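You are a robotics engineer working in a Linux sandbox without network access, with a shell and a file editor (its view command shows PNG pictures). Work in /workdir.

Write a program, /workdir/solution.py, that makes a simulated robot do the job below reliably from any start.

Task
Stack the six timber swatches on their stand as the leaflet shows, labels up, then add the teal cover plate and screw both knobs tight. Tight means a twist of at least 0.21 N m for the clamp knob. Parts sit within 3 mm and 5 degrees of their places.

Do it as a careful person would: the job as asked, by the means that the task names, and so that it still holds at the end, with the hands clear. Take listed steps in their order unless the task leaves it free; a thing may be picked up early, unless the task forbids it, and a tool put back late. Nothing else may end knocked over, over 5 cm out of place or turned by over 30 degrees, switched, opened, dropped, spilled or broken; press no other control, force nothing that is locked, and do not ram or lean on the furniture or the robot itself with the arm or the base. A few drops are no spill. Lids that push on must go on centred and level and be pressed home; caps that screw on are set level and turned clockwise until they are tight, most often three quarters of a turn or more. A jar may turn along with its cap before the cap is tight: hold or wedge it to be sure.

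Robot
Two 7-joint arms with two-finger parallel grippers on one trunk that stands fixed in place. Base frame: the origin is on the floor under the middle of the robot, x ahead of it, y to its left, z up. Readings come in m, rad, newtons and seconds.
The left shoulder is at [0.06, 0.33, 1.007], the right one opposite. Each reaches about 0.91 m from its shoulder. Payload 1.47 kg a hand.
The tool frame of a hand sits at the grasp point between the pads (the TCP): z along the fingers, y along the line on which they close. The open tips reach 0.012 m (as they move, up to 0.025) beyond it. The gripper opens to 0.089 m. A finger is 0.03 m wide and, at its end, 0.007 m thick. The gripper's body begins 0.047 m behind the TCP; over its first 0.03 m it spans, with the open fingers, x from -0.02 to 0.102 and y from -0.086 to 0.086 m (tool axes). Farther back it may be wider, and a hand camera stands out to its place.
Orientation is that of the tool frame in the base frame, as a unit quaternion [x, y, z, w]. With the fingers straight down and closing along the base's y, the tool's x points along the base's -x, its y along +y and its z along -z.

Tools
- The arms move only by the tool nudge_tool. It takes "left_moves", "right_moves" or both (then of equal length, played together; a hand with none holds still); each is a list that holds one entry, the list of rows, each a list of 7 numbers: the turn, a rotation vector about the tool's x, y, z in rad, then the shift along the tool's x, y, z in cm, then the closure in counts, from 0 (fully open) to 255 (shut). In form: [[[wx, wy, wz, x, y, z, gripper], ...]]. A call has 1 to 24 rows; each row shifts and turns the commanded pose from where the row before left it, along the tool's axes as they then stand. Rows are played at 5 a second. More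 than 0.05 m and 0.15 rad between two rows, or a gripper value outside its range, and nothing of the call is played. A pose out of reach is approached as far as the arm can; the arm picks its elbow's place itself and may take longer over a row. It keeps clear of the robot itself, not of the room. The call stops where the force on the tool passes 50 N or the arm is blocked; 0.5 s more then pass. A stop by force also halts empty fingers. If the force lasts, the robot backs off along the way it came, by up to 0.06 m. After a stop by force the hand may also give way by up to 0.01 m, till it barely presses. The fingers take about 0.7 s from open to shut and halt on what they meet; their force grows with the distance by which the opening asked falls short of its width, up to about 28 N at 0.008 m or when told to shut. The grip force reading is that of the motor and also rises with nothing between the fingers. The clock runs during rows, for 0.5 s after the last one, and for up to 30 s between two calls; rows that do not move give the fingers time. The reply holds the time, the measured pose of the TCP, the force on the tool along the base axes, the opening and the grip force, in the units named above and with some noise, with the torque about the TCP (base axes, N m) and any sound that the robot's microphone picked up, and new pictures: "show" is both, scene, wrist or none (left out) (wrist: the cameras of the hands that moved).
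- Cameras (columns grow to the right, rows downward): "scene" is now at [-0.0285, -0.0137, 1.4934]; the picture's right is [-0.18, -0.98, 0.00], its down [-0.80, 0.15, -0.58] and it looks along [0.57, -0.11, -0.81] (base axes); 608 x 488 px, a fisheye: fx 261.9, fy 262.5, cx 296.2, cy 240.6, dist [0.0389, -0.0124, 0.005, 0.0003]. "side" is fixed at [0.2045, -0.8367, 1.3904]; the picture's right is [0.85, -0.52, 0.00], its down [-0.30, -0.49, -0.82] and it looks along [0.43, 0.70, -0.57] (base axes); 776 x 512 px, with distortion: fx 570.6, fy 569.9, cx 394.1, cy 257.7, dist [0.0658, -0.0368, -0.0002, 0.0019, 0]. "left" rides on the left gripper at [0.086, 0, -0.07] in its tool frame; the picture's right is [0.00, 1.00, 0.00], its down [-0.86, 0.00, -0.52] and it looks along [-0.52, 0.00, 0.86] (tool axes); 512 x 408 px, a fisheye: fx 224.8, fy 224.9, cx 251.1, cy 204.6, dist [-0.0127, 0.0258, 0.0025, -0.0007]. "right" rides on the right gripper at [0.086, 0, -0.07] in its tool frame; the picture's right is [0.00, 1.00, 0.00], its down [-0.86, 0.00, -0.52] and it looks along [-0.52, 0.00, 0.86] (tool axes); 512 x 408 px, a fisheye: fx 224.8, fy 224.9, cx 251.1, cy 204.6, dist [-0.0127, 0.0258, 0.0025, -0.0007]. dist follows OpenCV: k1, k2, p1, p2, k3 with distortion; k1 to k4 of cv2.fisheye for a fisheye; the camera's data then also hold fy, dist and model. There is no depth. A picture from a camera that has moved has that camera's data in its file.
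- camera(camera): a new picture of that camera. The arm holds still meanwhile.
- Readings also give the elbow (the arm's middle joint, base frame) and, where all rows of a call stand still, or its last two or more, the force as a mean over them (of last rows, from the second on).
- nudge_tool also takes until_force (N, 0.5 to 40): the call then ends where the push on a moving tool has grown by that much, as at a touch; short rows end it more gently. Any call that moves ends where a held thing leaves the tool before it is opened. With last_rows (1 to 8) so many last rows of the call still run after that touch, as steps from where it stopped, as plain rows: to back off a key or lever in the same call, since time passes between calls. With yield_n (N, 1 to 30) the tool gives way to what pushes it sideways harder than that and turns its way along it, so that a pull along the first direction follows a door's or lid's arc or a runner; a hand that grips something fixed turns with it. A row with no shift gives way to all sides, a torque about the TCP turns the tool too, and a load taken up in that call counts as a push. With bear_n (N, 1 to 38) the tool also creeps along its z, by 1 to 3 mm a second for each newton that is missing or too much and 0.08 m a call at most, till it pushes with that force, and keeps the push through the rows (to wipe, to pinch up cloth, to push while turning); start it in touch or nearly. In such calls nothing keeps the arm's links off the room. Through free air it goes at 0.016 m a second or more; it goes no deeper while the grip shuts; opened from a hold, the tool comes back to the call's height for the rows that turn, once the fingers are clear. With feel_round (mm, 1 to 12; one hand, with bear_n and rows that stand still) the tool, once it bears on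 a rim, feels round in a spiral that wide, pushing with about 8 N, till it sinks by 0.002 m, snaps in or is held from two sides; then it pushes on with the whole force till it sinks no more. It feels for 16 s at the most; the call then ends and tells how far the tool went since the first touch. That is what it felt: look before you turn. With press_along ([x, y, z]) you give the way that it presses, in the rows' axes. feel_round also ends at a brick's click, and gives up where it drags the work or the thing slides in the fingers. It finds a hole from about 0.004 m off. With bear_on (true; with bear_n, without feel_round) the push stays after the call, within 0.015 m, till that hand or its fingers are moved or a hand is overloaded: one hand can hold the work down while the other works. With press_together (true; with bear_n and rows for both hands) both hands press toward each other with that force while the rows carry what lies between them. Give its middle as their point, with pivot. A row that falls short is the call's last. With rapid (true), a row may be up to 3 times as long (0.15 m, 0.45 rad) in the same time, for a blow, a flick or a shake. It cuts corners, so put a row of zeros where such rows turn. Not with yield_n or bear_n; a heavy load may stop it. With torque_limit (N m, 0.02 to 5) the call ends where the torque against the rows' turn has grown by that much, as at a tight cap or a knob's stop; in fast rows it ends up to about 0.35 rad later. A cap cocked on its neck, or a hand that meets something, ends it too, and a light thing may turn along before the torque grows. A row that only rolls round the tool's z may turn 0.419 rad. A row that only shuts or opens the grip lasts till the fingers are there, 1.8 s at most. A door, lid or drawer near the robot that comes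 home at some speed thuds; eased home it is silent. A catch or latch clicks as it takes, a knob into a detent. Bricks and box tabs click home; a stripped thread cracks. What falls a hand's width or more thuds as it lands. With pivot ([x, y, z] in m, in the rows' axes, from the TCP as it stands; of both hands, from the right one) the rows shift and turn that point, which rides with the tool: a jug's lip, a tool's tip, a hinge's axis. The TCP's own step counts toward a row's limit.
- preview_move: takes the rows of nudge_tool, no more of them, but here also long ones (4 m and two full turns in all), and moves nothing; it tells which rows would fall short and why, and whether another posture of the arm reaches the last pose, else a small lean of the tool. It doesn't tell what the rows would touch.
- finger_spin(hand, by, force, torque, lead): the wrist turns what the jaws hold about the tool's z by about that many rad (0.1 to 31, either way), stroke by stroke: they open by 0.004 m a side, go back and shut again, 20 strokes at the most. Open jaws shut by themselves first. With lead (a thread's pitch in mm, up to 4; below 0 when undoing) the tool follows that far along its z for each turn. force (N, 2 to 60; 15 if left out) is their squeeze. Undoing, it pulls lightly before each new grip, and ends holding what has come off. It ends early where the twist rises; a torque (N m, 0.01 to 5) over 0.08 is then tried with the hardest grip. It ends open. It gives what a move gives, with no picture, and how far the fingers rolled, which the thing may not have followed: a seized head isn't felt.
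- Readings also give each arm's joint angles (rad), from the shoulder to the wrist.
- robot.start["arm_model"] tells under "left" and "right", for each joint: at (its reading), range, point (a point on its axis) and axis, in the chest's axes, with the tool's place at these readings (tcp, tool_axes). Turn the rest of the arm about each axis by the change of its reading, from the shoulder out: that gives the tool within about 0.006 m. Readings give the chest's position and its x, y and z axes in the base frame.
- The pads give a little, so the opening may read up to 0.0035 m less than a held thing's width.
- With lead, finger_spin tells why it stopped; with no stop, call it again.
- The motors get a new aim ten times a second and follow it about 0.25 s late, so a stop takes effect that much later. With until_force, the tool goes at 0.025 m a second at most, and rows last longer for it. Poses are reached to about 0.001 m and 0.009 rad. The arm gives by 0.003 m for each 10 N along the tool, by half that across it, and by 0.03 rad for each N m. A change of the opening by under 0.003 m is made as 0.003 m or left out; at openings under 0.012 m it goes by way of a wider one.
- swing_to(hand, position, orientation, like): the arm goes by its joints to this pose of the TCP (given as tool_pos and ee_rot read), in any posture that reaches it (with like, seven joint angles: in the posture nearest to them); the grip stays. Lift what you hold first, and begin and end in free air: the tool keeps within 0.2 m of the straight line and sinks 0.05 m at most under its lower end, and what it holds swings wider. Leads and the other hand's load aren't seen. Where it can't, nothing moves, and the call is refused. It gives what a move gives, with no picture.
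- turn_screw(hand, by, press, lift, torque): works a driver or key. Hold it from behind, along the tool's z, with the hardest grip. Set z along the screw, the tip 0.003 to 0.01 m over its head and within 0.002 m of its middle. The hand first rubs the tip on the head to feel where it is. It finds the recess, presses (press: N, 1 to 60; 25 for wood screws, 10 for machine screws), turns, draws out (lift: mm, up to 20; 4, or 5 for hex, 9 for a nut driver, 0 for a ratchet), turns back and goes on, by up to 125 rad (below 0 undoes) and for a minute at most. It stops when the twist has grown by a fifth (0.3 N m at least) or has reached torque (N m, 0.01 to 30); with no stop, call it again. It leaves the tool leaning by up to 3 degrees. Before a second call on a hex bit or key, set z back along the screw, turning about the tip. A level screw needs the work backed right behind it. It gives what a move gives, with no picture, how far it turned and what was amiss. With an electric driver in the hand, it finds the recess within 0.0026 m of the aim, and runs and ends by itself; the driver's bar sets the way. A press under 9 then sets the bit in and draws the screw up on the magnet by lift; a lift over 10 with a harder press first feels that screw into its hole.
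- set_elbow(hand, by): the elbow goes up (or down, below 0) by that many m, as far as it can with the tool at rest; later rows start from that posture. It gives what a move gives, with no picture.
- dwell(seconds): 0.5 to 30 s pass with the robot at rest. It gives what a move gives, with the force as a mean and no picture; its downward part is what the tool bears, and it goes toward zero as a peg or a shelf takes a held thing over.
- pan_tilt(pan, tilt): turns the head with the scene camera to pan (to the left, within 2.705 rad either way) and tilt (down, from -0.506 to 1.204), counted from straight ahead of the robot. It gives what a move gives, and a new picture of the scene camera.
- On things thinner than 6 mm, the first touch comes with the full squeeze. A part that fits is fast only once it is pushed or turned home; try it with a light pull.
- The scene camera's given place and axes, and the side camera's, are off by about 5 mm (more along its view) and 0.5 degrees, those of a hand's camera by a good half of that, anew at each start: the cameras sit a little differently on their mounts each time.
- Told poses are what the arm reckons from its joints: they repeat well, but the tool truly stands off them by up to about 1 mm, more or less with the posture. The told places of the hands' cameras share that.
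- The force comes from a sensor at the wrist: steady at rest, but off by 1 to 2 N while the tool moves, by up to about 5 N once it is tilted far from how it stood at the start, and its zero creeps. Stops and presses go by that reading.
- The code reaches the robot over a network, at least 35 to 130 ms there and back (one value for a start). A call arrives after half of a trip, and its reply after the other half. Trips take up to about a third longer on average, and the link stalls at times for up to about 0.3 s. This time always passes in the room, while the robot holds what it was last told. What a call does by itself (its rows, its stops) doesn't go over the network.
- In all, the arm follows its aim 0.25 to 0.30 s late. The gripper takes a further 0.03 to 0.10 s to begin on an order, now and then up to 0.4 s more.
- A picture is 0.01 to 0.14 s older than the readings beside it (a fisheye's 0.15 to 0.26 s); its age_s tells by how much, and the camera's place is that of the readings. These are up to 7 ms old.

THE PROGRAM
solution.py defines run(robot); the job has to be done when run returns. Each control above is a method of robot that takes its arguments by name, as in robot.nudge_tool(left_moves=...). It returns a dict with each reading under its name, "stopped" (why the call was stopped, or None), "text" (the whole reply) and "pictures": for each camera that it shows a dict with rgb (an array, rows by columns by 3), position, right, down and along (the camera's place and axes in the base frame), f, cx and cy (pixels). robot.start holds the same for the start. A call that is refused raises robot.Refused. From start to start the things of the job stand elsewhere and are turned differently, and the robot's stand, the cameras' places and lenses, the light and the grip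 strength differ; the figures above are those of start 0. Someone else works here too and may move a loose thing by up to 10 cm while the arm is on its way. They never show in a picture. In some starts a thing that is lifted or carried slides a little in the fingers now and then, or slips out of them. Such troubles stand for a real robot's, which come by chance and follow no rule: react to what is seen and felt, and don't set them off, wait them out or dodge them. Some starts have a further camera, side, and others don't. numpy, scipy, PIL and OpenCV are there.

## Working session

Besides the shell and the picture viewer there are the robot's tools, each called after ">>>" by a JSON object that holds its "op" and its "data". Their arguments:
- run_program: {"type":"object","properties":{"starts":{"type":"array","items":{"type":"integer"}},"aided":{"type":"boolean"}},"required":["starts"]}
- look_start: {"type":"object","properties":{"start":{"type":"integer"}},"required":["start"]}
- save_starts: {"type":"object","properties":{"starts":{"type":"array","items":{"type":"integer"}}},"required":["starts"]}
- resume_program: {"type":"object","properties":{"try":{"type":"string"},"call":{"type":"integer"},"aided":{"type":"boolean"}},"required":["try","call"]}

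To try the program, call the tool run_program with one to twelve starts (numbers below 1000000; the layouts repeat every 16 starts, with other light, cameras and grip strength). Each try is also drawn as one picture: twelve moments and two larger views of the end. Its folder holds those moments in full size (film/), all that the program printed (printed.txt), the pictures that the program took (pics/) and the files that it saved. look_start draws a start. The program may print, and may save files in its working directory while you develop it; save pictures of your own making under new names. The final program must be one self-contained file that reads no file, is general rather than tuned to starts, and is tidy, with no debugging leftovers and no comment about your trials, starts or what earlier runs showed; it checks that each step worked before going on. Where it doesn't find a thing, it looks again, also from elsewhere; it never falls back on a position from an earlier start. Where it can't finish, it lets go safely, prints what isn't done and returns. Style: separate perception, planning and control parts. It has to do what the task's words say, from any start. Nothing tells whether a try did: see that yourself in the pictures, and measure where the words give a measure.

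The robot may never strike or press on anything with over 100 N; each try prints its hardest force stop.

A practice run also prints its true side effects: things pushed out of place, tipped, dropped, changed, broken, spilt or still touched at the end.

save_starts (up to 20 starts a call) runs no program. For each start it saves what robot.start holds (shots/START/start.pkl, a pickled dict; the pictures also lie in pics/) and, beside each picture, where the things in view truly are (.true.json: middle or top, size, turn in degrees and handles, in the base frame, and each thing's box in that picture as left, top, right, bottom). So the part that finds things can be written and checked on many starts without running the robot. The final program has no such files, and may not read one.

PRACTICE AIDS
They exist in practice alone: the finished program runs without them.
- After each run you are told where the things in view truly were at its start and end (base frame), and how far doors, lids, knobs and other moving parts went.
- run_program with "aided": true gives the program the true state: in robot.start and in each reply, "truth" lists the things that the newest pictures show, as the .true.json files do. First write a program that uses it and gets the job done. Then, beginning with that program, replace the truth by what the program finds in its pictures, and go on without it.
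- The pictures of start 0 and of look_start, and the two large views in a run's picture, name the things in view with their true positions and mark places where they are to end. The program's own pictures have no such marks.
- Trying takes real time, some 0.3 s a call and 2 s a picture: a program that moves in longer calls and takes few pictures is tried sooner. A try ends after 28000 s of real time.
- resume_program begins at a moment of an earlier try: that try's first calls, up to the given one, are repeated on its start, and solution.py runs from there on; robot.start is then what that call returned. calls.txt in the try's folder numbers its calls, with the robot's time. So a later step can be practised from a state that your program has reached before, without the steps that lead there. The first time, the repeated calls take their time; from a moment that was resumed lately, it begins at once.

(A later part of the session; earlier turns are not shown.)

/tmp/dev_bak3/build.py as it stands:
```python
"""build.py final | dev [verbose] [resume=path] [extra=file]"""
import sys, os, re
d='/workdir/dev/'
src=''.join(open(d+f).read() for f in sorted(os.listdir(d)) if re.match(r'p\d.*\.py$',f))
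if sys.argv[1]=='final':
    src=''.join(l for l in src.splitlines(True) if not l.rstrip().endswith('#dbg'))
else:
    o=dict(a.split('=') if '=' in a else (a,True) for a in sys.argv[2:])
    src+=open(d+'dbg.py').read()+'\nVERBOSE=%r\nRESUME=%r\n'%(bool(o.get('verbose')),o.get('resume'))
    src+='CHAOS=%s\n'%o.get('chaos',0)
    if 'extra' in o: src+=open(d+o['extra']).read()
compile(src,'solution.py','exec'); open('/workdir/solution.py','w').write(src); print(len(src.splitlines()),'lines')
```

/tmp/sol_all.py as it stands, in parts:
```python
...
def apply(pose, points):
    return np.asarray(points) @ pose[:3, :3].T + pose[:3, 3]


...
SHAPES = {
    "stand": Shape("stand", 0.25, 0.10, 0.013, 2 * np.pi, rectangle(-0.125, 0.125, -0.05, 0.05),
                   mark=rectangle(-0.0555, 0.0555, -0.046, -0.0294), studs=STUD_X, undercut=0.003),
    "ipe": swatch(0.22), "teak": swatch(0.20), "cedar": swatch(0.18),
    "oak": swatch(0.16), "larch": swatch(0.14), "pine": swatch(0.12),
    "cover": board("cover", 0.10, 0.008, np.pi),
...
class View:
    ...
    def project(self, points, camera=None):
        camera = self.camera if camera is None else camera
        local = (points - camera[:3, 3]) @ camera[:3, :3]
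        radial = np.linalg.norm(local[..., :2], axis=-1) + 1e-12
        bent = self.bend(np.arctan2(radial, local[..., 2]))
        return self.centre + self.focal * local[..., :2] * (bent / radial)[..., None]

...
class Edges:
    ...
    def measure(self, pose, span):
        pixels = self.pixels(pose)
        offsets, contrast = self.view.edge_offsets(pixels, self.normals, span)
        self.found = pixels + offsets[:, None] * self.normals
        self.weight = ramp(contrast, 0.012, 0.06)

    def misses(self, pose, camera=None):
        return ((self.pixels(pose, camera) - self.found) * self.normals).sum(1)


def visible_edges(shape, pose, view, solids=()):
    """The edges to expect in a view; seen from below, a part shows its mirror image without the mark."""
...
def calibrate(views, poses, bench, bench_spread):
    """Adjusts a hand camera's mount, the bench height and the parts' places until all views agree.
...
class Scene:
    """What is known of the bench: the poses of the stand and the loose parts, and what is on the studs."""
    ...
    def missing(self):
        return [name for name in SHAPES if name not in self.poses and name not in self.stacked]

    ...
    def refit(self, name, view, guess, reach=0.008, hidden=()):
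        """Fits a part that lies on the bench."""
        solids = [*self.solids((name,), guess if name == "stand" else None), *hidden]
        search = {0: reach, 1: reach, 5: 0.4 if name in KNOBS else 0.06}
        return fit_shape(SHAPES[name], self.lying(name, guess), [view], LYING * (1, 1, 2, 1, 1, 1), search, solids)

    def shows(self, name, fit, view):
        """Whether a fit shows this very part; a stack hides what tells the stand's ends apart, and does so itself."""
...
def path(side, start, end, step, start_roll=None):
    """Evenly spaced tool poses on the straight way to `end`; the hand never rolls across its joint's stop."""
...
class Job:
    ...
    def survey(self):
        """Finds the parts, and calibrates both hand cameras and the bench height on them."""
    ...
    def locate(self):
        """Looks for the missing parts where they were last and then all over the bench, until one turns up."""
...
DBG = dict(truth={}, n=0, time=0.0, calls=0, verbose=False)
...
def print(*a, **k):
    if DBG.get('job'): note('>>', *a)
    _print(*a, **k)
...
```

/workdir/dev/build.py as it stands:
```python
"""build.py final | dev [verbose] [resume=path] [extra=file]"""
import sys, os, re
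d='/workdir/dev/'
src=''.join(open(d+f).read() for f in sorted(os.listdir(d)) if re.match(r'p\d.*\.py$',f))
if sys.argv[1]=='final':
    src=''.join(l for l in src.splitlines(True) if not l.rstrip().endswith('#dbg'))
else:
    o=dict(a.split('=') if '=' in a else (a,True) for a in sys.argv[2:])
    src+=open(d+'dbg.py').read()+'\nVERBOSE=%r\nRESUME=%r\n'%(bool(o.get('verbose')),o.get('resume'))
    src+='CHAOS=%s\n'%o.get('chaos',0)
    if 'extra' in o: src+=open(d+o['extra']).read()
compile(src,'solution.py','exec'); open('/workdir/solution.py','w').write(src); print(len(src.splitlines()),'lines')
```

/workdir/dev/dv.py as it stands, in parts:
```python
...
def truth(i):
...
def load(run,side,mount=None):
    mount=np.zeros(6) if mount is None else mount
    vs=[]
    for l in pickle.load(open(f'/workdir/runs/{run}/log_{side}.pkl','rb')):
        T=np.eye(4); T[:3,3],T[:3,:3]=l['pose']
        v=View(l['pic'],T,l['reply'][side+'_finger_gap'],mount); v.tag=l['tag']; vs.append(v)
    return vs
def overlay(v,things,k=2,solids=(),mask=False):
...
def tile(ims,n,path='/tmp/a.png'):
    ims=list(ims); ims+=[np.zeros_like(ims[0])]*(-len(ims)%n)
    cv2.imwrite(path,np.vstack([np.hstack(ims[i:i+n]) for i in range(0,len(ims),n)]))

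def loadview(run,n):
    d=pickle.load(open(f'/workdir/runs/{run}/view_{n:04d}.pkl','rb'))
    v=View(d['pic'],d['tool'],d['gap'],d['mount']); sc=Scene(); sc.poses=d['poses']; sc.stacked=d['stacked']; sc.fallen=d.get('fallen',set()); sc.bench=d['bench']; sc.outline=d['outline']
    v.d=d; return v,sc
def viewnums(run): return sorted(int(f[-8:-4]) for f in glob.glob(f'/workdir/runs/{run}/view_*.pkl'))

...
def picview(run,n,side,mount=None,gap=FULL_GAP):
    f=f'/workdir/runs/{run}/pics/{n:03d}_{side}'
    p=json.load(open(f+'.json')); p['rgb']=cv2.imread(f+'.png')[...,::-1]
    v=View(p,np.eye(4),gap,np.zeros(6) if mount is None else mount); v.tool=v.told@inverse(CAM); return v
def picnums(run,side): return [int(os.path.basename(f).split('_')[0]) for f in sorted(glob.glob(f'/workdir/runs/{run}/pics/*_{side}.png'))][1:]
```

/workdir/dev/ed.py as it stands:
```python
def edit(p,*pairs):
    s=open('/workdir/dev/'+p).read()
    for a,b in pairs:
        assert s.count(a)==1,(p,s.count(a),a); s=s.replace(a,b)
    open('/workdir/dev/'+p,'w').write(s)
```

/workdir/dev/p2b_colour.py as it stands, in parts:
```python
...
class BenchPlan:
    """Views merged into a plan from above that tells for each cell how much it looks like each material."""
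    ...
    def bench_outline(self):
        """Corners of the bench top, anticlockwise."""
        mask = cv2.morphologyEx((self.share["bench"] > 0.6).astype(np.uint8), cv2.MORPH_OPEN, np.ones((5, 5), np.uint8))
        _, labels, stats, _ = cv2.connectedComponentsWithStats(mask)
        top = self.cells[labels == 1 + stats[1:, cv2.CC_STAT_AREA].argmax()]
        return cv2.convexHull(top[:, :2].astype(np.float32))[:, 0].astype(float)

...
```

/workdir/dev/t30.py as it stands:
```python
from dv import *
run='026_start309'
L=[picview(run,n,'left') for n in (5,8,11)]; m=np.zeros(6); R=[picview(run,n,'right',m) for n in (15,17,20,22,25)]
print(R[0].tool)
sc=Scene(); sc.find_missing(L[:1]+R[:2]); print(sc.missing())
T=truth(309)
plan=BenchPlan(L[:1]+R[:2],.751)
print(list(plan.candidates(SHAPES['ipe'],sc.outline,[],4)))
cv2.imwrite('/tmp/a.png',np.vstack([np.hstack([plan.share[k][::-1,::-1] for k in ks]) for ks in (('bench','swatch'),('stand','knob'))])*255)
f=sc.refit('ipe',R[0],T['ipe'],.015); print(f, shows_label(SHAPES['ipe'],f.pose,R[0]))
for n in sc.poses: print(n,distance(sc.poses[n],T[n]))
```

View /tmp/a.png

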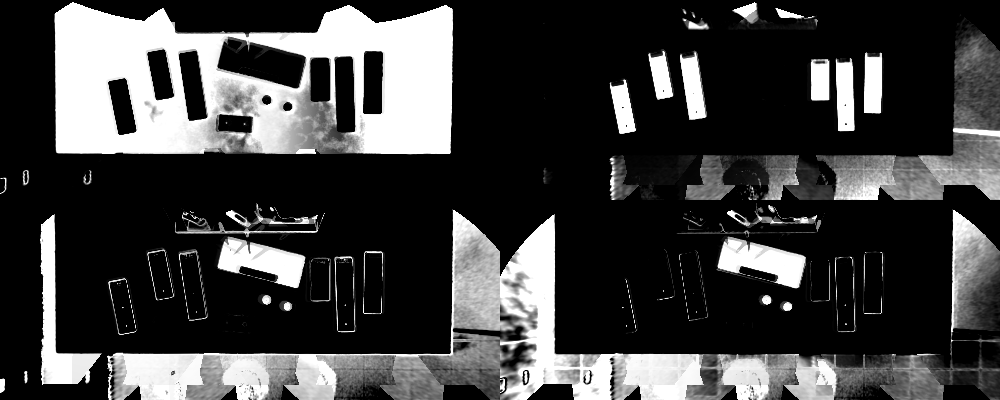

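```bash
cd /workdir/dev; grep -n "bench_outline" -A8 p2b_colour.py | head -30; cat > t31.py <<'E'
from dv import *
DBG['quiet']=True
ims=[]; seen=set()
for run in sorted(os.listdir('/workdir/runs'))[::-1]:
    s=run.split('start')[1]
    if int(run[:3])<13 or s in seen or not os.path.exists(f'/workdir/runs/{run}/pics'): continue
    l,r=picnums(run,'left'),picnums(run,'right')
    if len(l)<3 or len(r)<5 or l[0]>10: continue
    seen.add(s)
    V=[picview(run,l[0],'left')]+[picview(run,n,'right') for n in r[:2]]
    plan=BenchPlan(V,.751); o=plan.bench_outline()
    mask = cv2.morphologyEx((plan.share["bench"] > 0.6).astype(np.uint8), cv2.MORPH_OPEN, np.ones((5, 5), np.uint8))
    _, labels, stats, _ = cv2.connectedComponentsWithStats(mask)
    print(run,o.min(0),o.max(0),round(cv2.contourArea(o.astype(np.float32)),3),sorted(stats[1:,4].tolist())[::-1][:5])
    im=cv2.resize(plan.share['bench'][::-1,::-1]*255,None,fx=.7,fy=.7).astype(np.uint8); cv2.putText(im,s,(5,130),0,.6,200,2); ims.append(im)
tile(ims,5)
E
python t31.py
```

```text
34:    def bench_outline(self):
35-        """Corners of the bench top, anticlockwise."""
36-        mask = cv2.morphologyEx((self.share["bench"] > 0.6).astype(np.uint8), cv2.MORPH_OPEN, np.ones((5, 5), np.uint8))
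37-        _, labels, stats, _ = cv2.connectedComponentsWithStats(mask)
38-        top = self.cells[labels == 1 + stats[1:, cv2.CC_STAT_AREA].argmax()]
39-        return cv2.convexHull(top[:, :2].astype(np.float32))[:, 0].astype(float)
40-
41-    def candidates(self, shape, outline, taken, count):
42-        """Likely poses of a shape on the bench top, best first, away from the parts in `taken`."""
026_start311 [ 0.515 -0.697] [0.965 0.479] 0.524 [40538, 61, 50]
026_start310 [ 0.512 -0.706] [0.965 0.482] 0.53 [39402, 45, 25]
026_start309 [ 0.518 -0.295] [0.968 0.482] 0.296 [23450, 15530, 79, 71, 40]
026_start308 [ 0.515 -0.7  ] [0.965 0.479] 0.525 [41433, 25]
026_start307 [ 0.515 -0.697] [0.965 0.476] 0.524 [40856]
026_start306 [ 0.512 -0.703] [0.965 0.479] 0.529 [40279, 81, 30]
026_start305 [ 0.512 -0.697] [0.962 0.482] 0.527 [41577]
026_start304 [ 0.512 -0.694] [0.965 0.476] 0.524 [41106]
025_start207 [ 0.512 -0.7  ] [0.962 0.479] 0.526 [39735, 99, 61]
025_start203 [ 0.512 -0.697] [0.965 0.488] 0.534 [41906, 253, 30]
025_start200 [ 0.512 -0.697] [0.965 0.482] 0.528 [39753, 52, 25]
```

View /tmp/a.png

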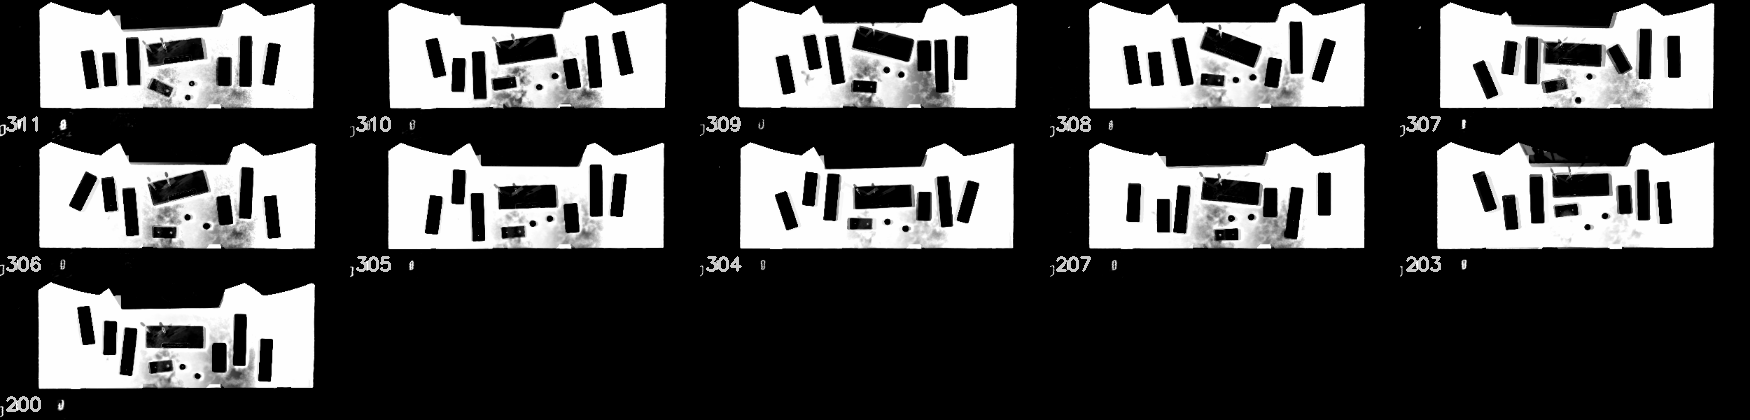

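```bash
cd /workdir/dev; mkdir -p old5; cp p*.py old5/; python - <<'E'
from ed import edit
edit('p2b_colour.py',('''        """Corners of the bench top, anticlockwise."""''','''        """Corners of the bench top, anticlockwise. The parts and glare may cut its colour into several pieces."""'''),
('''        top = self.cells[labels == 1 + stats[1:, cv2.CC_STAT_AREA].argmax()]
''','''        areas = stats[1:, cv2.CC_STAT_AREA]
        top = self.cells[np.isin(labels, 1 + np.flatnonzero(areas > 0.05 * areas.max()))]
'''))
E
python t31.py | cut -c1-80; python t30.py | head -12; grep -n "def run" -A22 p6_job.py; cat x10.py | head -40; grep -n "#dbg" p*.py | wc -l; grep -n "done = self.play" -B3 -A4 p5_control.py;  grep -n "view = View" -B3 -A4 p5_control.py; df -h /workdir | tail -1; nproc
```

```text
026_start311 [ 0.515 -0.697] [0.965 0.479] 0.524 [40538, 61, 50]
026_start310 [ 0.512 -0.706] [0.965 0.482] 0.53 [39402, 45, 25]
026_start309 [ 0.518 -0.709] [0.968 0.482] 0.529 [23450, 15530, 79, 71, 40]
026_start308 [ 0.515 -0.7  ] [0.965 0.479] 0.525 [41433, 25]
026_start307 [ 0.515 -0.697] [0.965 0.476] 0.524 [40856]
026_start306 [ 0.512 -0.703] [0.965 0.479] 0.529 [40279, 81, 30]
026_start305 [ 0.512 -0.697] [0.962 0.482] 0.527 [41577]
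026_start304 [ 0.512 -0.694] [0.965 0.476] 0.524 [41106]
025_start207 [ 0.512 -0.7  ] [0.962 0.479] 0.526 [39735, 99, 61]
025_start203 [ 0.512 -0.697] [0.965 0.488] 0.534 [41906, 253, 30]
025_start200 [ 0.512 -0.697] [0.965 0.482] 0.528 [39753, 52, 25]
[[ 0.9058 -0.0007  0.4239  0.5592]
 [-0.0021 -1.      0.0031 -0.4204]
 [ 0.4239 -0.0037 -0.9057  0.9578]
 [ 0.      0.      0.      1.    ]]
[0 0] found stand [ 0.7903 -0.137   0.7563] 
[0 0] found teak [0.7193 0.0698 0.7527] 
[0 0] found oak [0.6578 0.2813 0.752 ] 
[0 0] found larch [0.7536 0.1668 0.7519] 
[0 0] found pine [ 0.74   -0.3103  0.7524] 
[0 0] found cover [ 0.6074 -0.0564  0.7483] 
[0 0] found first knob [ 0.6586 -0.2149  0.7568] 
[0 0] found second knob [ 0.678  -0.1518  0.7568] 
568:def run(robot):
569-    job = Job(robot)
570-    job = resume(job, robot) #dbg
571-    for stage in (job.work, job.put_away, job.park):
572-        try:
573-            stage()
574-        except (Unfinished, Setback, robot.Refused) as trouble:
575-            print(f"Stopping: {trouble}.")
576-    undone = "; ".join(job.undone())
577-    print(f"Not done: {undone}." if undone else "The stack is built and both knobs are tight.")

_th = Job.thread
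def thread_test(self):
    arm = self.right
    rng = DBG.setdefault('rng2', np.random.default_rng(1))
    for i in range(2):
        true = self.scene.poses['stand']
        a, r, y = rng.uniform(0, 6.28), rng.uniform(0.0005, 0.0016), rng.uniform(-.012, .012)
        mid = rigid((-0.062, 0, 0))
        note('X', self.load.name, 1000 * r * np.cos(a), 1000 * r * np.sin(a), y)
        self.scene.poses['stand'] = true @ mid @ level((r * np.cos(a), r * np.sin(a), 0), y) @ inverse(mid)
        try:
            _th(self)
        finally:
            self.scene.poses['stand'] = true
        if i < 1:
            arm.rise(STUD_HEIGHT + 0.01 - self.foot_height(), step=0.004)
Job.thread = thread_test
_ns = Job.next_step
def ns(self):
    if 'cover' in self.scene.stacked: raise Unfinished('test over')
    _ns(self)
Job.next_step = ns
39
52-        """Goes straight to a pose, `step` metres a row, and stays for `rest` rows; false if it does not get there."""
53-        joint = self.read("joint angles")[6] * (1 if self.side == "left" else -1)
54-        poses = path(self.side, self.aim, target, step, joint + wrap(roll(self.side, self.aim) - joint))
55:        done = self.play([*poses, *[target] * rest], **options)
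56-        trace_move(self, target, options) #dbg
57-        return done
58-
59-    def swing(self, target):
116-    def look(self):
117-        """A picture taken at rest."""
118-        self.play([self.aim] * 2, show="wrist")
119:        view = View(self.reading["pictures"][self.side], self.pose, self.gap, self.mount)
120-        keep_view(self, view) #dbg
121-        return view
122-
123-
/dev/vda        252G  4.6G   77G   6% /
2[ WARN:0@5.755] global loadsave.cpp:1063 imwrite_ Unsupported depth image for selected encoder is fallbacked to CV_8U.
```

```bash
cd /workdir/dev; cat > x11.py <<'E'

def work_survey(self):
    self.survey()
    m = self.scene.missing(); c = DBG['calls']
    while self.scene.missing(): self.locate()
    o = self.scene.outline
    print('missing', m, 'calls', c, DBG['calls'], 'bench %.4f' % self.scene.bench, o.min(0), o.max(0))
Job.work = work_survey
Job.put_away = lambda self: setattr(self, 'active', None)
E
python build.py dev extra=x11.py
```

```text
2161 lines
```

>>> {"op": "run_program", "data": {"starts": [309,1000,1001,1002,1003,1004,1005,1006,1007,1008,1009,1010], "aided": true}}

```text
start 309: the program ran to its end; ended at 89 s after 32 calls; force stops 0; side effects: none; picture: runs/027_start309/film.png
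truly, at the start (base frame, m): swatch stand middle [0.785, -0.134, 0.793], turned -104.0 degrees; ipe swatch middle [0.689, -0.385, 0.746], turned 2.0 degrees; teak swatch middle [0.716, 0.069, 0.746], turned 9.0 degrees; cedar swatch middle [0.724, -0.468, 0.746], turned -1.0 degrees; oak swatch middle [0.654, 0.279, 0.746], turned 11.0 degrees; larch swatch middle [0.749, 0.165, 0.746], turned 11.0 degrees; pine swatch middle [0.733, -0.31, 0.746], turned 1.0 degrees; cover plate middle [0.602, -0.057, 0.744], turned -94.0 degrees; clamp knob middle [0.672, -0.15, 0.748], turned -91.0 degrees; clamp knob middle [0.653, -0.212, 0.748], turned -112.0 degrees
truly, at the end (base frame, m): swatch stand middle [0.785, -0.134, 0.793], turned -104.0 degrees; ipe swatch middle [0.689, -0.385, 0.746], turned 2.0 degrees; teak swatch middle [0.716, 0.069, 0.746], turned 9.0 degrees; cedar swatch middle [0.724, -0.468, 0.746], turned -1.0 degrees; oak swatch middle [0.654, 0.279, 0.746], turned 11.0 degrees; larch swatch middle [0.749, 0.165, 0.746], turned 11.0 degrees; pine swatch middle [0.733, -0.31, 0.746], turned 1.0 degrees; cover plate middle [0.602, -0.057, 0.744], turned -94.0 degrees; clamp knob middle [0.672, -0.15, 0.748], turned -91.0 degrees; clamp knob middle [0.653, -0.212, 0.748], turned -112.0 degrees
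missing ['cedar'] calls 19 32 bench 0.7404 [ 0.518 -0.709] [0.968 0.482]
Not done: the ipe is not on the stand; the teak is not on the stand; the cedar is not on the stand; the oak is not on the stand; the larch is not on the stand; the pine is not on the stand; the cover is not on the stand; the first knob is not on the stand; the second knob is not on the stand.

start 1000: the program ran to its end; ended at 43 s after 19 calls; force stops 0; side effects: none; picture: runs/027_start1000/film.png
truly, at the start (base frame, m): swatch stand middle [0.733, -0.104, 0.793], turned -90.0 degrees; ipe swatch middle [0.72, -0.383, 0.746], turned -1.0 degrees; teak swatch middle [0.67, 0.096, 0.746], turned -7.0 degrees; cedar swatch middle [0.633, -0.494, 0.746], turned -3.0 degrees; oak swatch middle [0.783, 0.277, 0.746], turned 8.0 degrees; larch swatch middle [0.729, 0.175, 0.746], turned -2.0 degrees; pine swatch middle [0.644, -0.295, 0.746], turned -1.0 degrees; cover plate middle [0.605, -0.045, 0.744], turned -83.0 degrees; clamp knob middle [0.604, -0.137, 0.748], turned -118.0 degrees; clamp knob middle [0.565, -0.201, 0.748], turned -99.0 degrees
truly, at the end (base frame, m): swatch stand middle [0.733, -0.104, 0.793], turned -90.0 degrees; ipe swatch middle [0.72, -0.383, 0.746], turned -1.0 degrees; teak swatch middle [0.67, 0.096, 0.746], turned -7.0 degrees; cedar swatch middle [0.633, -0.494, 0.746], turned -3.0 degrees; oak swatch middle [0.783, 0.277, 0.746], turned 8.0 degrees; larch swatch middle [0.729, 0.175, 0.746], turned -2.0 degrees; pine swatch middle [0.644, -0.295, 0.746], turned -1.0 degrees; cover plate middle [0.605, -0.045, 0.744], turned -83.0 degrees; clamp knob middle [0.604, -0.137, 0.748], turned -118.0 degrees; clamp knob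 middle [0.565, -0.201, 0.748], turned -99.0 degrees; swatch stack leaflet middle [0.957, -0.083, 0.873], turned -89.0 degrees
missing [] calls 19 19 bench 0.7391 [ 0.512 -0.694] [0.965 0.482]
Not done: the ipe is not on the stand; the teak is not on the stand; the cedar is not on the stand; the oak is not on the stand; the larch is not on the stand; the pine is not on the stand; the cover is not on the stand; the first knob is not on the stand; the second knob is not on the stand.

start 1001: the program ran to its end; ended at 45 s after 19 calls; force stops 0; side effects: none; picture: runs/027_start1001/film.png
truly, at the start (base frame, m): swatch stand middle [0.748, -0.13, 0.793], turned -82.0 degrees; ipe swatch middle [0.723, -0.397, 0.746], turned -5.0 degrees; teak swatch middle [0.67, 0.093, 0.746], turned 8.0 degrees; cedar swatch middle [0.682, -0.508, 0.746], turned 17.0 degrees; oak swatch middle [0.769, 0.288, 0.746], turned 33.0 degrees; larch swatch middle [0.738, 0.18, 0.746], turned 0.0 degrees; pine swatch middle [0.739, -0.311, 0.746], turned -1.0 degrees; cover plate middle [0.59, -0.053, 0.744], turned -88.0 degrees; clamp knob middle [0.59, -0.16, 0.748], turned -112.0 degrees; clamp knob middle [0.622, -0.228, 0.748], turned -78.0 degrees
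truly, at the end (base frame, m): swatch stand middle [0.748, -0.13, 0.793], turned -82.0 degrees; ipe swatch middle [0.723, -0.397, 0.746], turned -5.0 degrees; teak swatch middle [0.67, 0.093, 0.746], turned 8.0 degrees; cedar swatch middle [0.682, -0.508, 0.746], turned 17.0 degrees; oak swatch middle [0.769, 0.288, 0.746], turned 33.0 degrees; larch swatch middle [0.738, 0.18, 0.746], turned 0.0 degrees; pine swatch middle [0.739, -0.311, 0.746], turned -1.0 degrees; cover plate middle [0.59, -0.053, 0.744], turned -88.0 degrees; clamp knob middle [0.59, -0.16, 0.748], turned -112.0 degrees; clamp knob middle [0.622, -0.228, 0.748], turned -78.0 degrees; swatch stack leaflet middle [0.971, -0.186, 0.873], turned -92.0 degrees
missing [] calls 19 19 bench 0.7403 [ 0.512 -0.697] [0.962 0.47 ]
Not done: the ipe is not on the stand; the teak is not on the stand; the cedar is not on the stand; the oak is not on the stand; the larch is not on the stand; the pine is not on the stand; the cover is not on the stand; the first knob is not on the stand; the second knob is not on the stand.

start 1002: the program ran to its end; ended at 45 s after 19 calls; force stops 0; side effects: none; picture: runs/027_start1002/film.png
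truly, at the start (base frame, m): swatch stand middle [0.735, -0.116, 0.793], turned -93.0 degrees; ipe swatch middle [0.676, -0.4, 0.746], turned -6.0 degrees; teak swatch middle [0.696, 0.076, 0.746], turned 4.0 degrees; cedar swatch middle [0.816, -0.518, 0.746], turned -16.0 degrees; oak swatch middle [0.697, 0.282, 0.746], turned -30.0 degrees; larch swatch middle [0.688, 0.158, 0.746], turned -2.0 degrees; pine swatch middle [0.641, -0.307, 0.746], turned 5.0 degrees; cover plate middle [0.59, -0.065, 0.744], turned -103.0 degrees; clamp knob middle [0.644, -0.152, 0.748], turned -103.0 degrees; clamp knob middle [0.571, -0.216, 0.748], turned -75.0 degrees
truly, at the end (base frame, m): swatch stand middle [0.735, -0.116, 0.793], turned -93.0 degrees; ipe swatch middle [0.676, -0.4, 0.746], turned -6.0 degrees; teak swatch middle [0.696, 0.076, 0.746], turned 4.0 degrees; cedar swatch middle [0.816, -0.518, 0.746], turned -16.0 degrees; oak swatch middle [0.697, 0.282, 0.746], turned -30.0 degrees; larch swatch middle [0.688, 0.158, 0.746], turned -2.0 degrees; pine swatch middle [0.641, -0.307, 0.746], turned 5.0 degrees; cover plate middle [0.59, -0.065, 0.744], turned -103.0 degrees; clamp knob middle [0.644, -0.152, 0.748], turned -103.0 degrees; clamp knob middle [0.571, -0.216, 0.748], turned -75.0 degrees; swatch stack leaflet middle [0.969, -0.159, 0.873], turned -91.0 degrees
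missing [] calls 19 19 bench 0.7404 [ 0.515 -0.697] [0.965 0.482]
Not done: the ipe is not on the stand; the teak is not on the stand; the cedar is not on the stand; the oak is not on the stand; the larch is not on the stand; the pine is not on the stand; the cover is not on the stand; the first knob is not on the stand; the second knob is not on the stand.

start 1003: the program ran to its end; ended at 46 s after 19 calls; force stops 0; side effects: none; picture: runs/027_start1003/film.png
truly, at the start (base frame, m): swatch stand middle [0.787, -0.127, 0.793], turned -88.0 degrees; ipe swatch middle [0.745, -0.395, 0.746], turned 1.0 degrees; teak swatch middle [0.722, 0.065, 0.746], turned 2.0 degrees; cedar swatch middle [0.709, -0.488, 0.746], turned 4.0 degrees; oak swatch middle [0.752, 0.282, 0.746], turned 19.0 degrees; larch swatch middle [0.666, 0.175, 0.746], turned 6.0 degrees; pine swatch middle [0.725, -0.315, 0.746], turned 3.0 degrees; cover plate middle [0.677, -0.062, 0.744], turned -84.0 degrees; clamp knob middle [0.603, -0.156, 0.748], turned -91.0 degrees; clamp knob middle [0.652, -0.231, 0.748], turned -62.0 degrees
truly, at the end (base frame, m): swatch stand middle [0.787, -0.127, 0.793], turned -88.0 degrees; ipe swatch middle [0.745, -0.395, 0.746], turned 1.0 degrees; teak swatch middle [0.722, 0.065, 0.746], turned 2.0 degrees; cedar swatch middle [0.709, -0.488, 0.746], turned 4.0 degrees; oak swatch middle [0.752, 0.282, 0.746], turned 19.0 degrees; larch swatch middle [0.666, 0.175, 0.746], turned 6.0 degrees; pine swatch middle [0.725, -0.315, 0.746], turned 3.0 degrees; cover plate middle [0.677, -0.062, 0.744], turned -84.0 degrees; clamp knob middle [0.603, -0.156, 0.748], turned -91.0 degrees; clamp knob middle [0.652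, -0.231, 0.748], turned -62.0 degrees; swatch stack leaflet middle [0.973, -0.113, 0.873], turned -90.0 degrees
missing [] calls 19 19 bench 0.7415 [ 0.512 -0.7  ] [0.965 0.479]
Not done: the ipe is not on the stand; the teak is not on the stand; the cedar is not on the stand; the oak is not on the stand; the larch is not on the stand; the pine is not on the stand; the cover is not on the stand; the first knob is not on the stand; the second knob is not on the stand.

start 1004: the program ran to its end; ended at 44 s after 19 calls; force stops 0; side effects: none; picture: runs/027_start1004/film.png
truly, at the start (base frame, m): swatch stand middle [0.756, -0.101, 0.793], turned -79.0 degrees; ipe swatch middle [0.667, -0.406, 0.746], turned 4.0 degrees; teak swatch middle [0.66, 0.102, 0.746], turned 0.0 degrees; cedar swatch middle [0.745, -0.524, 0.746], turned -28.0 degrees; oak swatch middle [0.723, 0.287, 0.746], turned -18.0 degrees; larch swatch middle [0.687, 0.186, 0.746], turned 9.0 degrees; pine swatch middle [0.731, -0.311, 0.746], turned 21.0 degrees; cover plate middle [0.602, -0.018, 0.744], turned -99.0 degrees; clamp knob middle [0.65, -0.148, 0.748], turned -87.0 degrees; clamp knob middle [0.618, -0.209, 0.748], turned -103.0 degrees
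truly, at the end (base frame, m): swatch stand middle [0.756, -0.101, 0.793], turned -79.0 degrees; ipe swatch middle [0.667, -0.406, 0.746], turned 4.0 degrees; teak swatch middle [0.66, 0.102, 0.746], turned 0.0 degrees; cedar swatch middle [0.745, -0.524, 0.746], turned -28.0 degrees; oak swatch middle [0.723, 0.287, 0.746], turned -18.0 degrees; larch swatch middle [0.687, 0.186, 0.746], turned 9.0 degrees; pine swatch middle [0.731, -0.311, 0.746], turned 21.0 degrees; cover plate middle [0.602, -0.018, 0.744], turned -99.0 degrees; clamp knob middle [0.65, -0.148, 0.748], turned -87.0 degrees; clamp knob middle [0.618, -0.209, 0.748], turned -103.0 degrees; swatch stack leaflet middle [0.959, -0.084, 0.873], turned -87.0 degrees
missing [] calls 19 19 bench 0.7397 [ 0.515 -0.7  ] [0.962 0.473]
Not done: the ipe is not on the stand; the teak is not on the stand; the cedar is not on the stand; the oak is not on the stand; the larch is not on the stand; the pine is not on the stand; the cover is not on the stand; the first knob is not on the stand; the second knob is not on the stand.

start 1005: the program ran to its end; ended at 46 s after 19 calls; force stops 0; side effects: none; picture: runs/027_start1005/film.png
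truly, at the start (base frame, m): swatch stand middle [0.768, -0.136, 0.793], turned -80.0 degrees; ipe swatch middle [0.712, -0.381, 0.746], turned -2.0 degrees; teak swatch middle [0.662, 0.095, 0.746], turned -7.0 degrees; cedar swatch middle [0.664, -0.513, 0.746], turned -3.0 degrees; oak swatch middle [0.678, 0.274, 0.746], turned 12.0 degrees; larch swatch middle [0.732, 0.18, 0.746], turned 4.0 degrees; pine swatch middle [0.733, -0.31, 0.746], turned 1.0 degrees; cover plate middle [0.621, -0.049, 0.744], turned -82.0 degrees; clamp knob middle [0.603, -0.139, 0.748], turned -68.0 degrees; clamp knob middle [0.606, -0.232, 0.748], turned -56.0 degrees
truly, at the end (base frame, m): swatch stand middle [0.768, -0.136, 0.793], turned -80.0 degrees; ipe swatch middle [0.712, -0.381, 0.746], turned -2.0 degrees; teak swatch middle [0.662, 0.095, 0.746], turned -7.0 degrees; cedar swatch middle [0.664, -0.513, 0.746], turned -3.0 degrees; oak swatch middle [0.678, 0.274, 0.746], turned 12.0 degrees; larch swatch middle [0.732, 0.18, 0.746], turned 4.0 degrees; pine swatch middle [0.733, -0.31, 0.746], turned 1.0 degrees; cover plate middle [0.621, -0.049, 0.744], turned -82.0 degrees; clamp knob middle [0.603, -0.139, 0.748], turned -68.0 degrees; clamp knob middle [0.606, -0.232, 0.748], turned -56.0 degrees; swatch stack leaflet middle [0.959, -0.193, 0.873], turned -92.0 degrees
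missing [] calls 19 19 bench 0.7408 [ 0.515 -0.7  ] [0.962 0.476]
Not done: the ipe is not on the stand; the teak is not on the stand; the cedar is not on the stand; the oak is not on the stand; the larch is not on the stand; the pine is not on the stand; the cover is not on the stand; the first knob is not on the stand; the second knob is not on the stand.

start 1006: the program ran to its end; ended at 45 s after 19 calls; force stops 0; side effects: none; picture: runs/027_start1006/film.png
truly, at the start (base frame, m): swatch stand middle [0.787, -0.105, 0.793], turned -89.0 degrees; ipe swatch middle [0.666, -0.404, 0.746], turned 5.0 degrees; teak swatch middle [0.664, 0.081, 0.746], turned 0.0 degrees; cedar swatch middle [0.747, -0.496, 0.746], turned 3.0 degrees; oak swatch middle [0.677, 0.288, 0.746], turned 25.0 degrees; larch swatch middle [0.625, 0.159, 0.746], turned -7.0 degrees; pine swatch middle [0.614, -0.304, 0.746], turned -15.0 degrees; cover plate middle [0.589, -0.027, 0.744], turned -104.0 degrees; clamp knob middle [0.604, -0.146, 0.748], turned -110.0 degrees; clamp knob middle [0.572, -0.223, 0.748], turned -67.0 degrees
truly, at the end (base frame, m): swatch stand middle [0.787, -0.105, 0.793], turned -89.0 degrees; ipe swatch middle [0.666, -0.404, 0.746], turned 5.0 degrees; teak swatch middle [0.664, 0.081, 0.746], turned 0.0 degrees; cedar swatch middle [0.747, -0.496, 0.746], turned 3.0 degrees; oak swatch middle [0.677, 0.288, 0.746], turned 25.0 degrees; larch swatch middle [0.625, 0.159, 0.746], turned -7.0 degrees; pine swatch middle [0.614, -0.304, 0.746], turned -15.0 degrees; cover plate middle [0.589, -0.027, 0.744], turned -104.0 degrees; clamp knob middle [0.604, -0.146, 0.748], turned -110.0 degrees; clamp knob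 middle [0.572, -0.223, 0.748], turned -67.0 degrees; swatch stack leaflet middle [0.969, -0.101, 0.873], turned -90.0 degrees
missing [] calls 19 19 bench 0.7387 [ 0.512 -0.697] [0.965 0.479]
Not done: the ipe is not on the stand; the teak is not on the stand; the cedar is not on the stand; the oak is not on the stand; the larch is not on the stand; the pine is not on the stand; the cover is not on the stand; the first knob is not on the stand; the second knob is not on the stand.

start 1007: the program ran to its end; ended at 45 s after 19 calls; force stops 0; side effects: none; picture: runs/027_start1007/film.png
truly, at the start (base frame, m): swatch stand middle [0.761, -0.128, 0.793], turned -96.0 degrees; ipe swatch middle [0.666, -0.398, 0.746], turned -7.0 degrees; teak swatch middle [0.68, 0.085, 0.746], turned -6.0 degrees; cedar swatch middle [0.747, -0.53, 0.746], turned 0.0 degrees; oak swatch middle [0.708, 0.289, 0.746], turned -3.0 degrees; larch swatch middle [0.653, 0.163, 0.746], turned 0.0 degrees; pine swatch middle [0.711, -0.298, 0.746], turned -1.0 degrees; cover plate middle [0.572, -0.108, 0.744], turned -88.0 degrees; clamp knob middle [0.642, -0.13, 0.748], turned -62.0 degrees; clamp knob middle [0.648, -0.215, 0.748], turned -78.0 degrees
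truly, at the end (base frame, m): swatch stand middle [0.761, -0.128, 0.793], turned -96.0 degrees; ipe swatch middle [0.666, -0.398, 0.746], turned -7.0 degrees; teak swatch middle [0.68, 0.085, 0.746], turned -6.0 degrees; cedar swatch middle [0.747, -0.53, 0.746], turned 0.0 degrees; oak swatch middle [0.708, 0.289, 0.746], turned -3.0 degrees; larch swatch middle [0.653, 0.163, 0.746], turned 0.0 degrees; pine swatch middle [0.711, -0.298, 0.746], turned -1.0 degrees; cover plate middle [0.572, -0.108, 0.744], turned -88.0 degrees; clamp knob middle [0.642, -0.13, 0.748], turned -62.0 degrees; clamp knob middle [0.648, -0.215, 0.748], turned -78.0 degrees; swatch stack leaflet middle [0.97, -0.056, 0.873], turned -88.0 degrees
missing [] calls 19 19 bench 0.7393 [ 0.509 -0.694] [0.968 0.476]
Not done: the ipe is not on the stand; the teak is not on the stand; the cedar is not on the stand; the oak is not on the stand; the larch is not on the stand; the pine is not on the stand; the cover is not on the stand; the first knob is not on the stand; the second knob is not on the stand.

start 1008: the program ran to its end; ended at 64 s after 23 calls; force stops 0; side effects: none; picture: runs/027_start1008/film.png
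truly, at the start (base frame, m): swatch stand middle [0.74, -0.137, 0.793], turned -88.0 degrees; ipe swatch middle [0.718, -0.402, 0.746], turned 5.0 degrees; teak swatch middle [0.738, 0.084, 0.746], turned -5.0 degrees; cedar swatch middle [0.716, -0.503, 0.746], turned -16.0 degrees; oak swatch middle [0.678, 0.28, 0.746], turned 19.0 degrees; larch swatch middle [0.773, 0.178, 0.746], turned -6.0 degrees; pine swatch middle [0.698, -0.314, 0.746], turned -2.0 degrees; cover plate middle [0.622, -0.04, 0.744], turned -91.0 degrees; clamp knob middle [0.629, -0.156, 0.748], turned -95.0 degrees; clamp knob middle [0.6, -0.235, 0.748], turned -107.0 degrees
truly, at the end (base frame, m): swatch stand middle [0.74, -0.137, 0.793], turned -88.0 degrees; ipe swatch middle [0.718, -0.402, 0.746], turned 5.0 degrees; teak swatch middle [0.738, 0.084, 0.746], turned -5.0 degrees; cedar swatch middle [0.716, -0.503, 0.746], turned -16.0 degrees; oak swatch middle [0.678, 0.28, 0.746], turned 19.0 degrees; larch swatch middle [0.773, 0.178, 0.746], turned -6.0 degrees; pine swatch middle [0.698, -0.314, 0.746], turned -2.0 degrees; cover plate middle [0.622, -0.04, 0.744], turned -91.0 degrees; clamp knob middle [0.629, -0.156, 0.748], turned -95.0 degrees; clamp knob middle [0.6, -0.235, 0.748], turned -107.0 degrees
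missing ['ipe', 'cedar'] calls 19 23 bench 0.7398 [ 0.515 -0.694] [0.965 0.482]
Not done: the ipe is not on the stand; the teak is not on the stand; the cedar is not on the stand; the oak is not on the stand; the larch is not on the stand; the pine is not on the stand; the cover is not on the stand; the first knob is not on the stand; the second knob is not on the stand.

start 1009: the program ran to its end; ended at 45 s after 19 calls; force stops 0; side effects: none; picture: runs/027_start1009/film.png
truly, at the start (base frame, m): swatch stand middle [0.734, -0.115, 0.793], turned -88.0 degrees; ipe swatch middle [0.761, -0.411, 0.746], turned 1.0 degrees; teak swatch middle [0.647, 0.1, 0.746], turned 2.0 degrees; cedar swatch middle [0.74, -0.507, 0.746], turned -6.0 degrees; oak swatch middle [0.658, 0.287, 0.746], turned -8.0 degrees; larch swatch middle [0.777, 0.181, 0.746], turned -3.0 degrees; pine swatch middle [0.642, -0.305, 0.746], turned 4.0 degrees; cover plate middle [0.583, -0.053, 0.744], turned -86.0 degrees; clamp knob middle [0.619, -0.139, 0.748], turned -99.0 degrees; clamp knob middle [0.64, -0.211, 0.748], turned -65.0 degrees
truly, at the end (base frame, m): swatch stand middle [0.734, -0.115, 0.793], turned -88.0 degrees; ipe swatch middle [0.761, -0.411, 0.746], turned 1.0 degrees; teak swatch middle [0.647, 0.1, 0.746], turned 2.0 degrees; cedar swatch middle [0.74, -0.507, 0.746], turned -6.0 degrees; oak swatch middle [0.658, 0.287, 0.746], turned -8.0 degrees; larch swatch middle [0.777, 0.181, 0.746], turned -3.0 degrees; pine swatch middle [0.642, -0.305, 0.746], turned 4.0 degrees; cover plate middle [0.583, -0.053, 0.744], turned -86.0 degrees; clamp knob middle [0.619, -0.139, 0.748], turned -99.0 degrees; clamp knob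 middle [0.64, -0.211, 0.748], turned -65.0 degrees; swatch stack leaflet middle [0.967, -0.126, 0.873], turned -90.0 degrees
missing [] calls 19 19 bench 0.7391 [ 0.515 -0.694] [0.965 0.479]
Not done: the ipe is not on the stand; the teak is not on the stand; the cedar is not on the stand; the oak is not on the stand; the larch is not on the stand; the pine is not on the stand; the cover is not on the stand; the first knob is not on the stand; the second knob is not on the stand.

start 1010: the program ran to its end; ended at 46 s after 19 calls; force stops 0; side effects: none; picture: runs/027_start1010/film.png
truly, at the start (base frame, m): swatch stand middle [0.776, -0.113, 0.793], turned -75.0 degrees; ipe swatch middle [0.753, -0.405, 0.746], turned -2.0 degrees; teak swatch middle [0.666, 0.093, 0.746], turned 5.0 degrees; cedar swatch middle [0.649, -0.518, 0.746], turned 6.0 degrees; oak swatch middle [0.752, 0.295, 0.746], turned -26.0 degrees; larch swatch middle [0.741, 0.183, 0.746], turned 7.0 degrees; pine swatch middle [0.678, -0.313, 0.746], turned 7.0 degrees; cover plate middle [0.581, -0.054, 0.744], turned -91.0 degrees; clamp knob middle [0.647, -0.153, 0.748], turned -78.0 degrees; clamp knob middle [0.61, -0.235, 0.748], turned -92.0 degrees
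truly, at the end (base frame, m): swatch stand middle [0.776, -0.113, 0.793], turned -75.0 degrees; ipe swatch middle [0.753, -0.405, 0.746], turned -2.0 degrees; teak swatch middle [0.666, 0.093, 0.746], turned 5.0 degrees; cedar swatch middle [0.649, -0.518, 0.746], turned 6.0 degrees; oak swatch middle [0.752, 0.295, 0.746], turned -26.0 degrees; larch swatch middle [0.741, 0.183, 0.746], turned 7.0 degrees; pine swatch middle [0.678, -0.313, 0.746], turned 7.0 degrees; cover plate middle [0.581, -0.054, 0.744], turned -91.0 degrees; clamp knob middle [0.647, -0.153, 0.748], turned -78.0 degrees; clamp knob middle [0.61, -0.235, 0.748], turned -92.0 degrees; swatch stack leaflet middle [0.979, -0.11, 0.873], turned -90.0 degrees
missing [] calls 19 19 bench 0.7403 [ 0.512 -0.703] [0.965 0.473]
Not done: the ipe is not on the stand; the teak is not on the stand; the cedar is not on the stand; the oak is not on the stand; the larch is not on the stand; the pine is not on the stand; the cover is not on the stand; the first knob is not on the stand; the second knob is not on the stand.
```

```bash
cd /workdir/dev; cat > t32.py <<'E'
from dv import *
DBG['quiet']=True
ims=[]
for run in sorted(os.listdir('/workdir/runs')):
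    if run[:3]!='027': continue
    s=int(run.split('start')[1]); T=truth(s)
    ks=viewnums(run)[:8]; vs=[loadview(run,k)[0] for k in ks]
    R=[v for v in vs if v.d['side']=='right']; m=np.zeros(6)
    for v in R: v.mount=m
    sc=Scene(); sc.poses=dict(T); sc.bench=calibrate(R,sc.poses,.74,.002)
    out=[]
    for n in ('ipe','cedar','pine'):
        v=R[0]; f=sc.refit(n,v,T[n],.015); e=visible_edges(SHAPES[n],f.pose,v); e.measure(f.pose,2.5); k=e.feature=='mark'
        out.append('%s %s %s'%(n,int(sc.shows(n,f,v)),' '.join('%.1f'%x for x in e.misses(f.pose)[k])))
        if s in (309,1008,1000):
            c=v.project(apply(f.pose,[SHAPES[n].length/2-.01,0,0])); im=overlay(v,{n:f.pose},k=8); x,y=(c*8).astype(int); ims.append(im[y-120:y+120,x-200:x+200])
    print(s,' | '.join(out))
print(e.points[k])
tile(ims,3)
E
python t32.py
```

```text
1000 ipe 1 0.3 0.3 0.1 0.0 -0.3 0.0 0.0 -0.2 -0.1 -0.4 -0.3 | cedar 1 -0.1 -0.3 0.8 0.8 0.0 -0.0 -0.1 0.0 0.1 0.2 0.1 | pine 1 -0.1 -0.0 -2.5 -2.4 0.4 0.2 0.7 0.5 -1.7 -0.9 0.6
1001 ipe 1 0.2 0.2 -0.0 0.2 -0.2 -0.2 -0.3 -0.3 0.2 -0.1 -0.2 | cedar 1 0.1 0.2 0.2 0.2 0.1 0.2 0.1 0.1 -0.0 0.0 -0.1 | pine 1 -0.1 -0.1 -2.3 0.3 0.3 0.2 0.2 0.4 -1.5 -1.2 0.3
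1002 ipe 1 0.3 0.2 0.1 -0.0 -0.2 -0.2 -0.1 -0.3 -0.1 0.0 -0.2 | cedar 1 0.5 0.4 -0.1 -0.1 0.1 0.2 0.2 0.1 0.1 0.1 -0.0 | pine 1 0.1 -0.1 -2.6 0.3 0.3 0.1 0.3 0.4 -1.6 -1.1 0.4
1003 ipe 1 0.4 0.3 -0.1 -0.3 -0.3 -0.1 -0.1 -0.2 0.2 -0.1 -0.4 | cedar 1 -0.2 -0.3 0.8 0.5 0.1 -0.0 -0.1 0.1 0.2 0.1 -0.2 | pine 1 -0.1 0.1 -2.4 0.3 0.0 0.1 0.3 0.3 -1.5 -0.9 -0.0
1004 ipe 1 0.5 0.6 -0.0 -0.1 -0.2 -0.1 -0.4 -0.4 0.1 -0.0 -0.4 | cedar 1 0.1 0.1 0.1 0.1 0.1 0.2 0.1 0.2 0.0 0.1 0.1 | pine 1 -0.0 -0.0 -2.6 0.2 0.2 -0.1 0.4 0.1 -1.4 -1.2 0.1
1005 ipe 1 0.1 0.1 -0.1 -0.0 -0.2 -0.2 -0.2 -0.2 0.2 0.2 -0.0 | cedar 1 -0.0 -0.0 0.4 0.3 0.3 0.3 0.1 -0.0 -0.0 0.0 0.1 | pine 1 0.1 0.0 -2.4 0.4 0.2 -2.6 0.2 -1.8 -1.4 -1.3 0.4
1006 ipe 1 0.1 0.4 -0.1 0.1 -0.2 -0.0 -0.3 -0.2 0.2 0.0 -0.3 | cedar 1 0.1 0.0 0.3 0.3 0.1 0.2 0.2 0.1 -0.1 0.2 0.0 | pine 1 0.1 0.0 -2.5 -2.5 0.3 0.3 0.5 0.4 -1.8 -1.1 0.4
1007 ipe 1 0.5 0.5 -0.0 -0.1 -0.3 -0.0 -0.0 -0.2 0.2 0.1 -0.2 | cedar 1 0.1 0.1 -0.0 0.1 0.2 0.2 0.2 0.2 0.1 0.0 -0.1 | pine 1 0.1 0.0 -2.5 0.2 0.3 0.2 0.5 0.4 -1.5 -1.0 0.4
1008 ipe 1 0.4 0.2 -0.3 -0.2 -0.3 -0.2 0.1 -0.0 0.1 -0.0 -0.1 | cedar 0 0.5 0.6 -0.3 -0.2 0.0 0.2 0.3 0.2 0.2 0.1 0.1 | pine 1 -0.1 -0.0 -2.5 0.2 0.3 0.1 0.2 0.3 -1.5 -1.1 0.4
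1009 ipe 1 0.6 0.4 -0.3 -0.2 -0.1 0.1 0.2 0.0 0.4 -0.5 -0.2 | cedar 1 -0.1 0.0 0.5 0.5 0.2 0.4 0.4 0.3 0.2 0.2 0.1 | pine 1 -0.1 0.1 -2.5 0.4 0.3 0.2 0.5 0.4 -1.5 -0.9 0.4
1010 ipe 1 0.4 0.3 -0.1 0.1 -0.2 -0.0 0.1 -0.1 0.2 -0.1 -0.4 | cedar 1 0.1 0.0 0.1 0.4 0.0 0.2 0.1 0.1 0.1 0.1 -0.2 | pine 1 -0.1 0.0 -2.6 0.2 0.3 0.1 0.2 0.5 -1.5 -0.9 0.4
309 ipe 1 0.3 0.4 0.1 -0.1 -0.2 -0.1 0.1 -0.2 0.2 -0.5 -0.3 | cedar 0 -0.1 0.1 0.4 0.4 0.3 0.3 0.2 0.1 0.0 0.1 -0.1 | pine 1 0.1 0.1 -2.3 0.6 0.1 0.2 0.1 -2.2 -1.5 -1.0 0.3
[[ 0.0483 -0.019   0.    ]
 [ 0.0527 -0.019   0.    ]
 [ 0.0527  0.019   0.    ]
 [ 0.0483  0.019   0.    ]
 [ 0.044   0.0142  0.    ]
 [ 0.044   0.0095  0.    ]
 [ 0.044   0.0048  0.    ]
 [ 0.044   0.      0.    ]
 [ 0.044  -0.0048  0.    ]
 [ 0.044  -0.0095  0.    ]
 [ 0.044  -0.0143  0.    ]]
```

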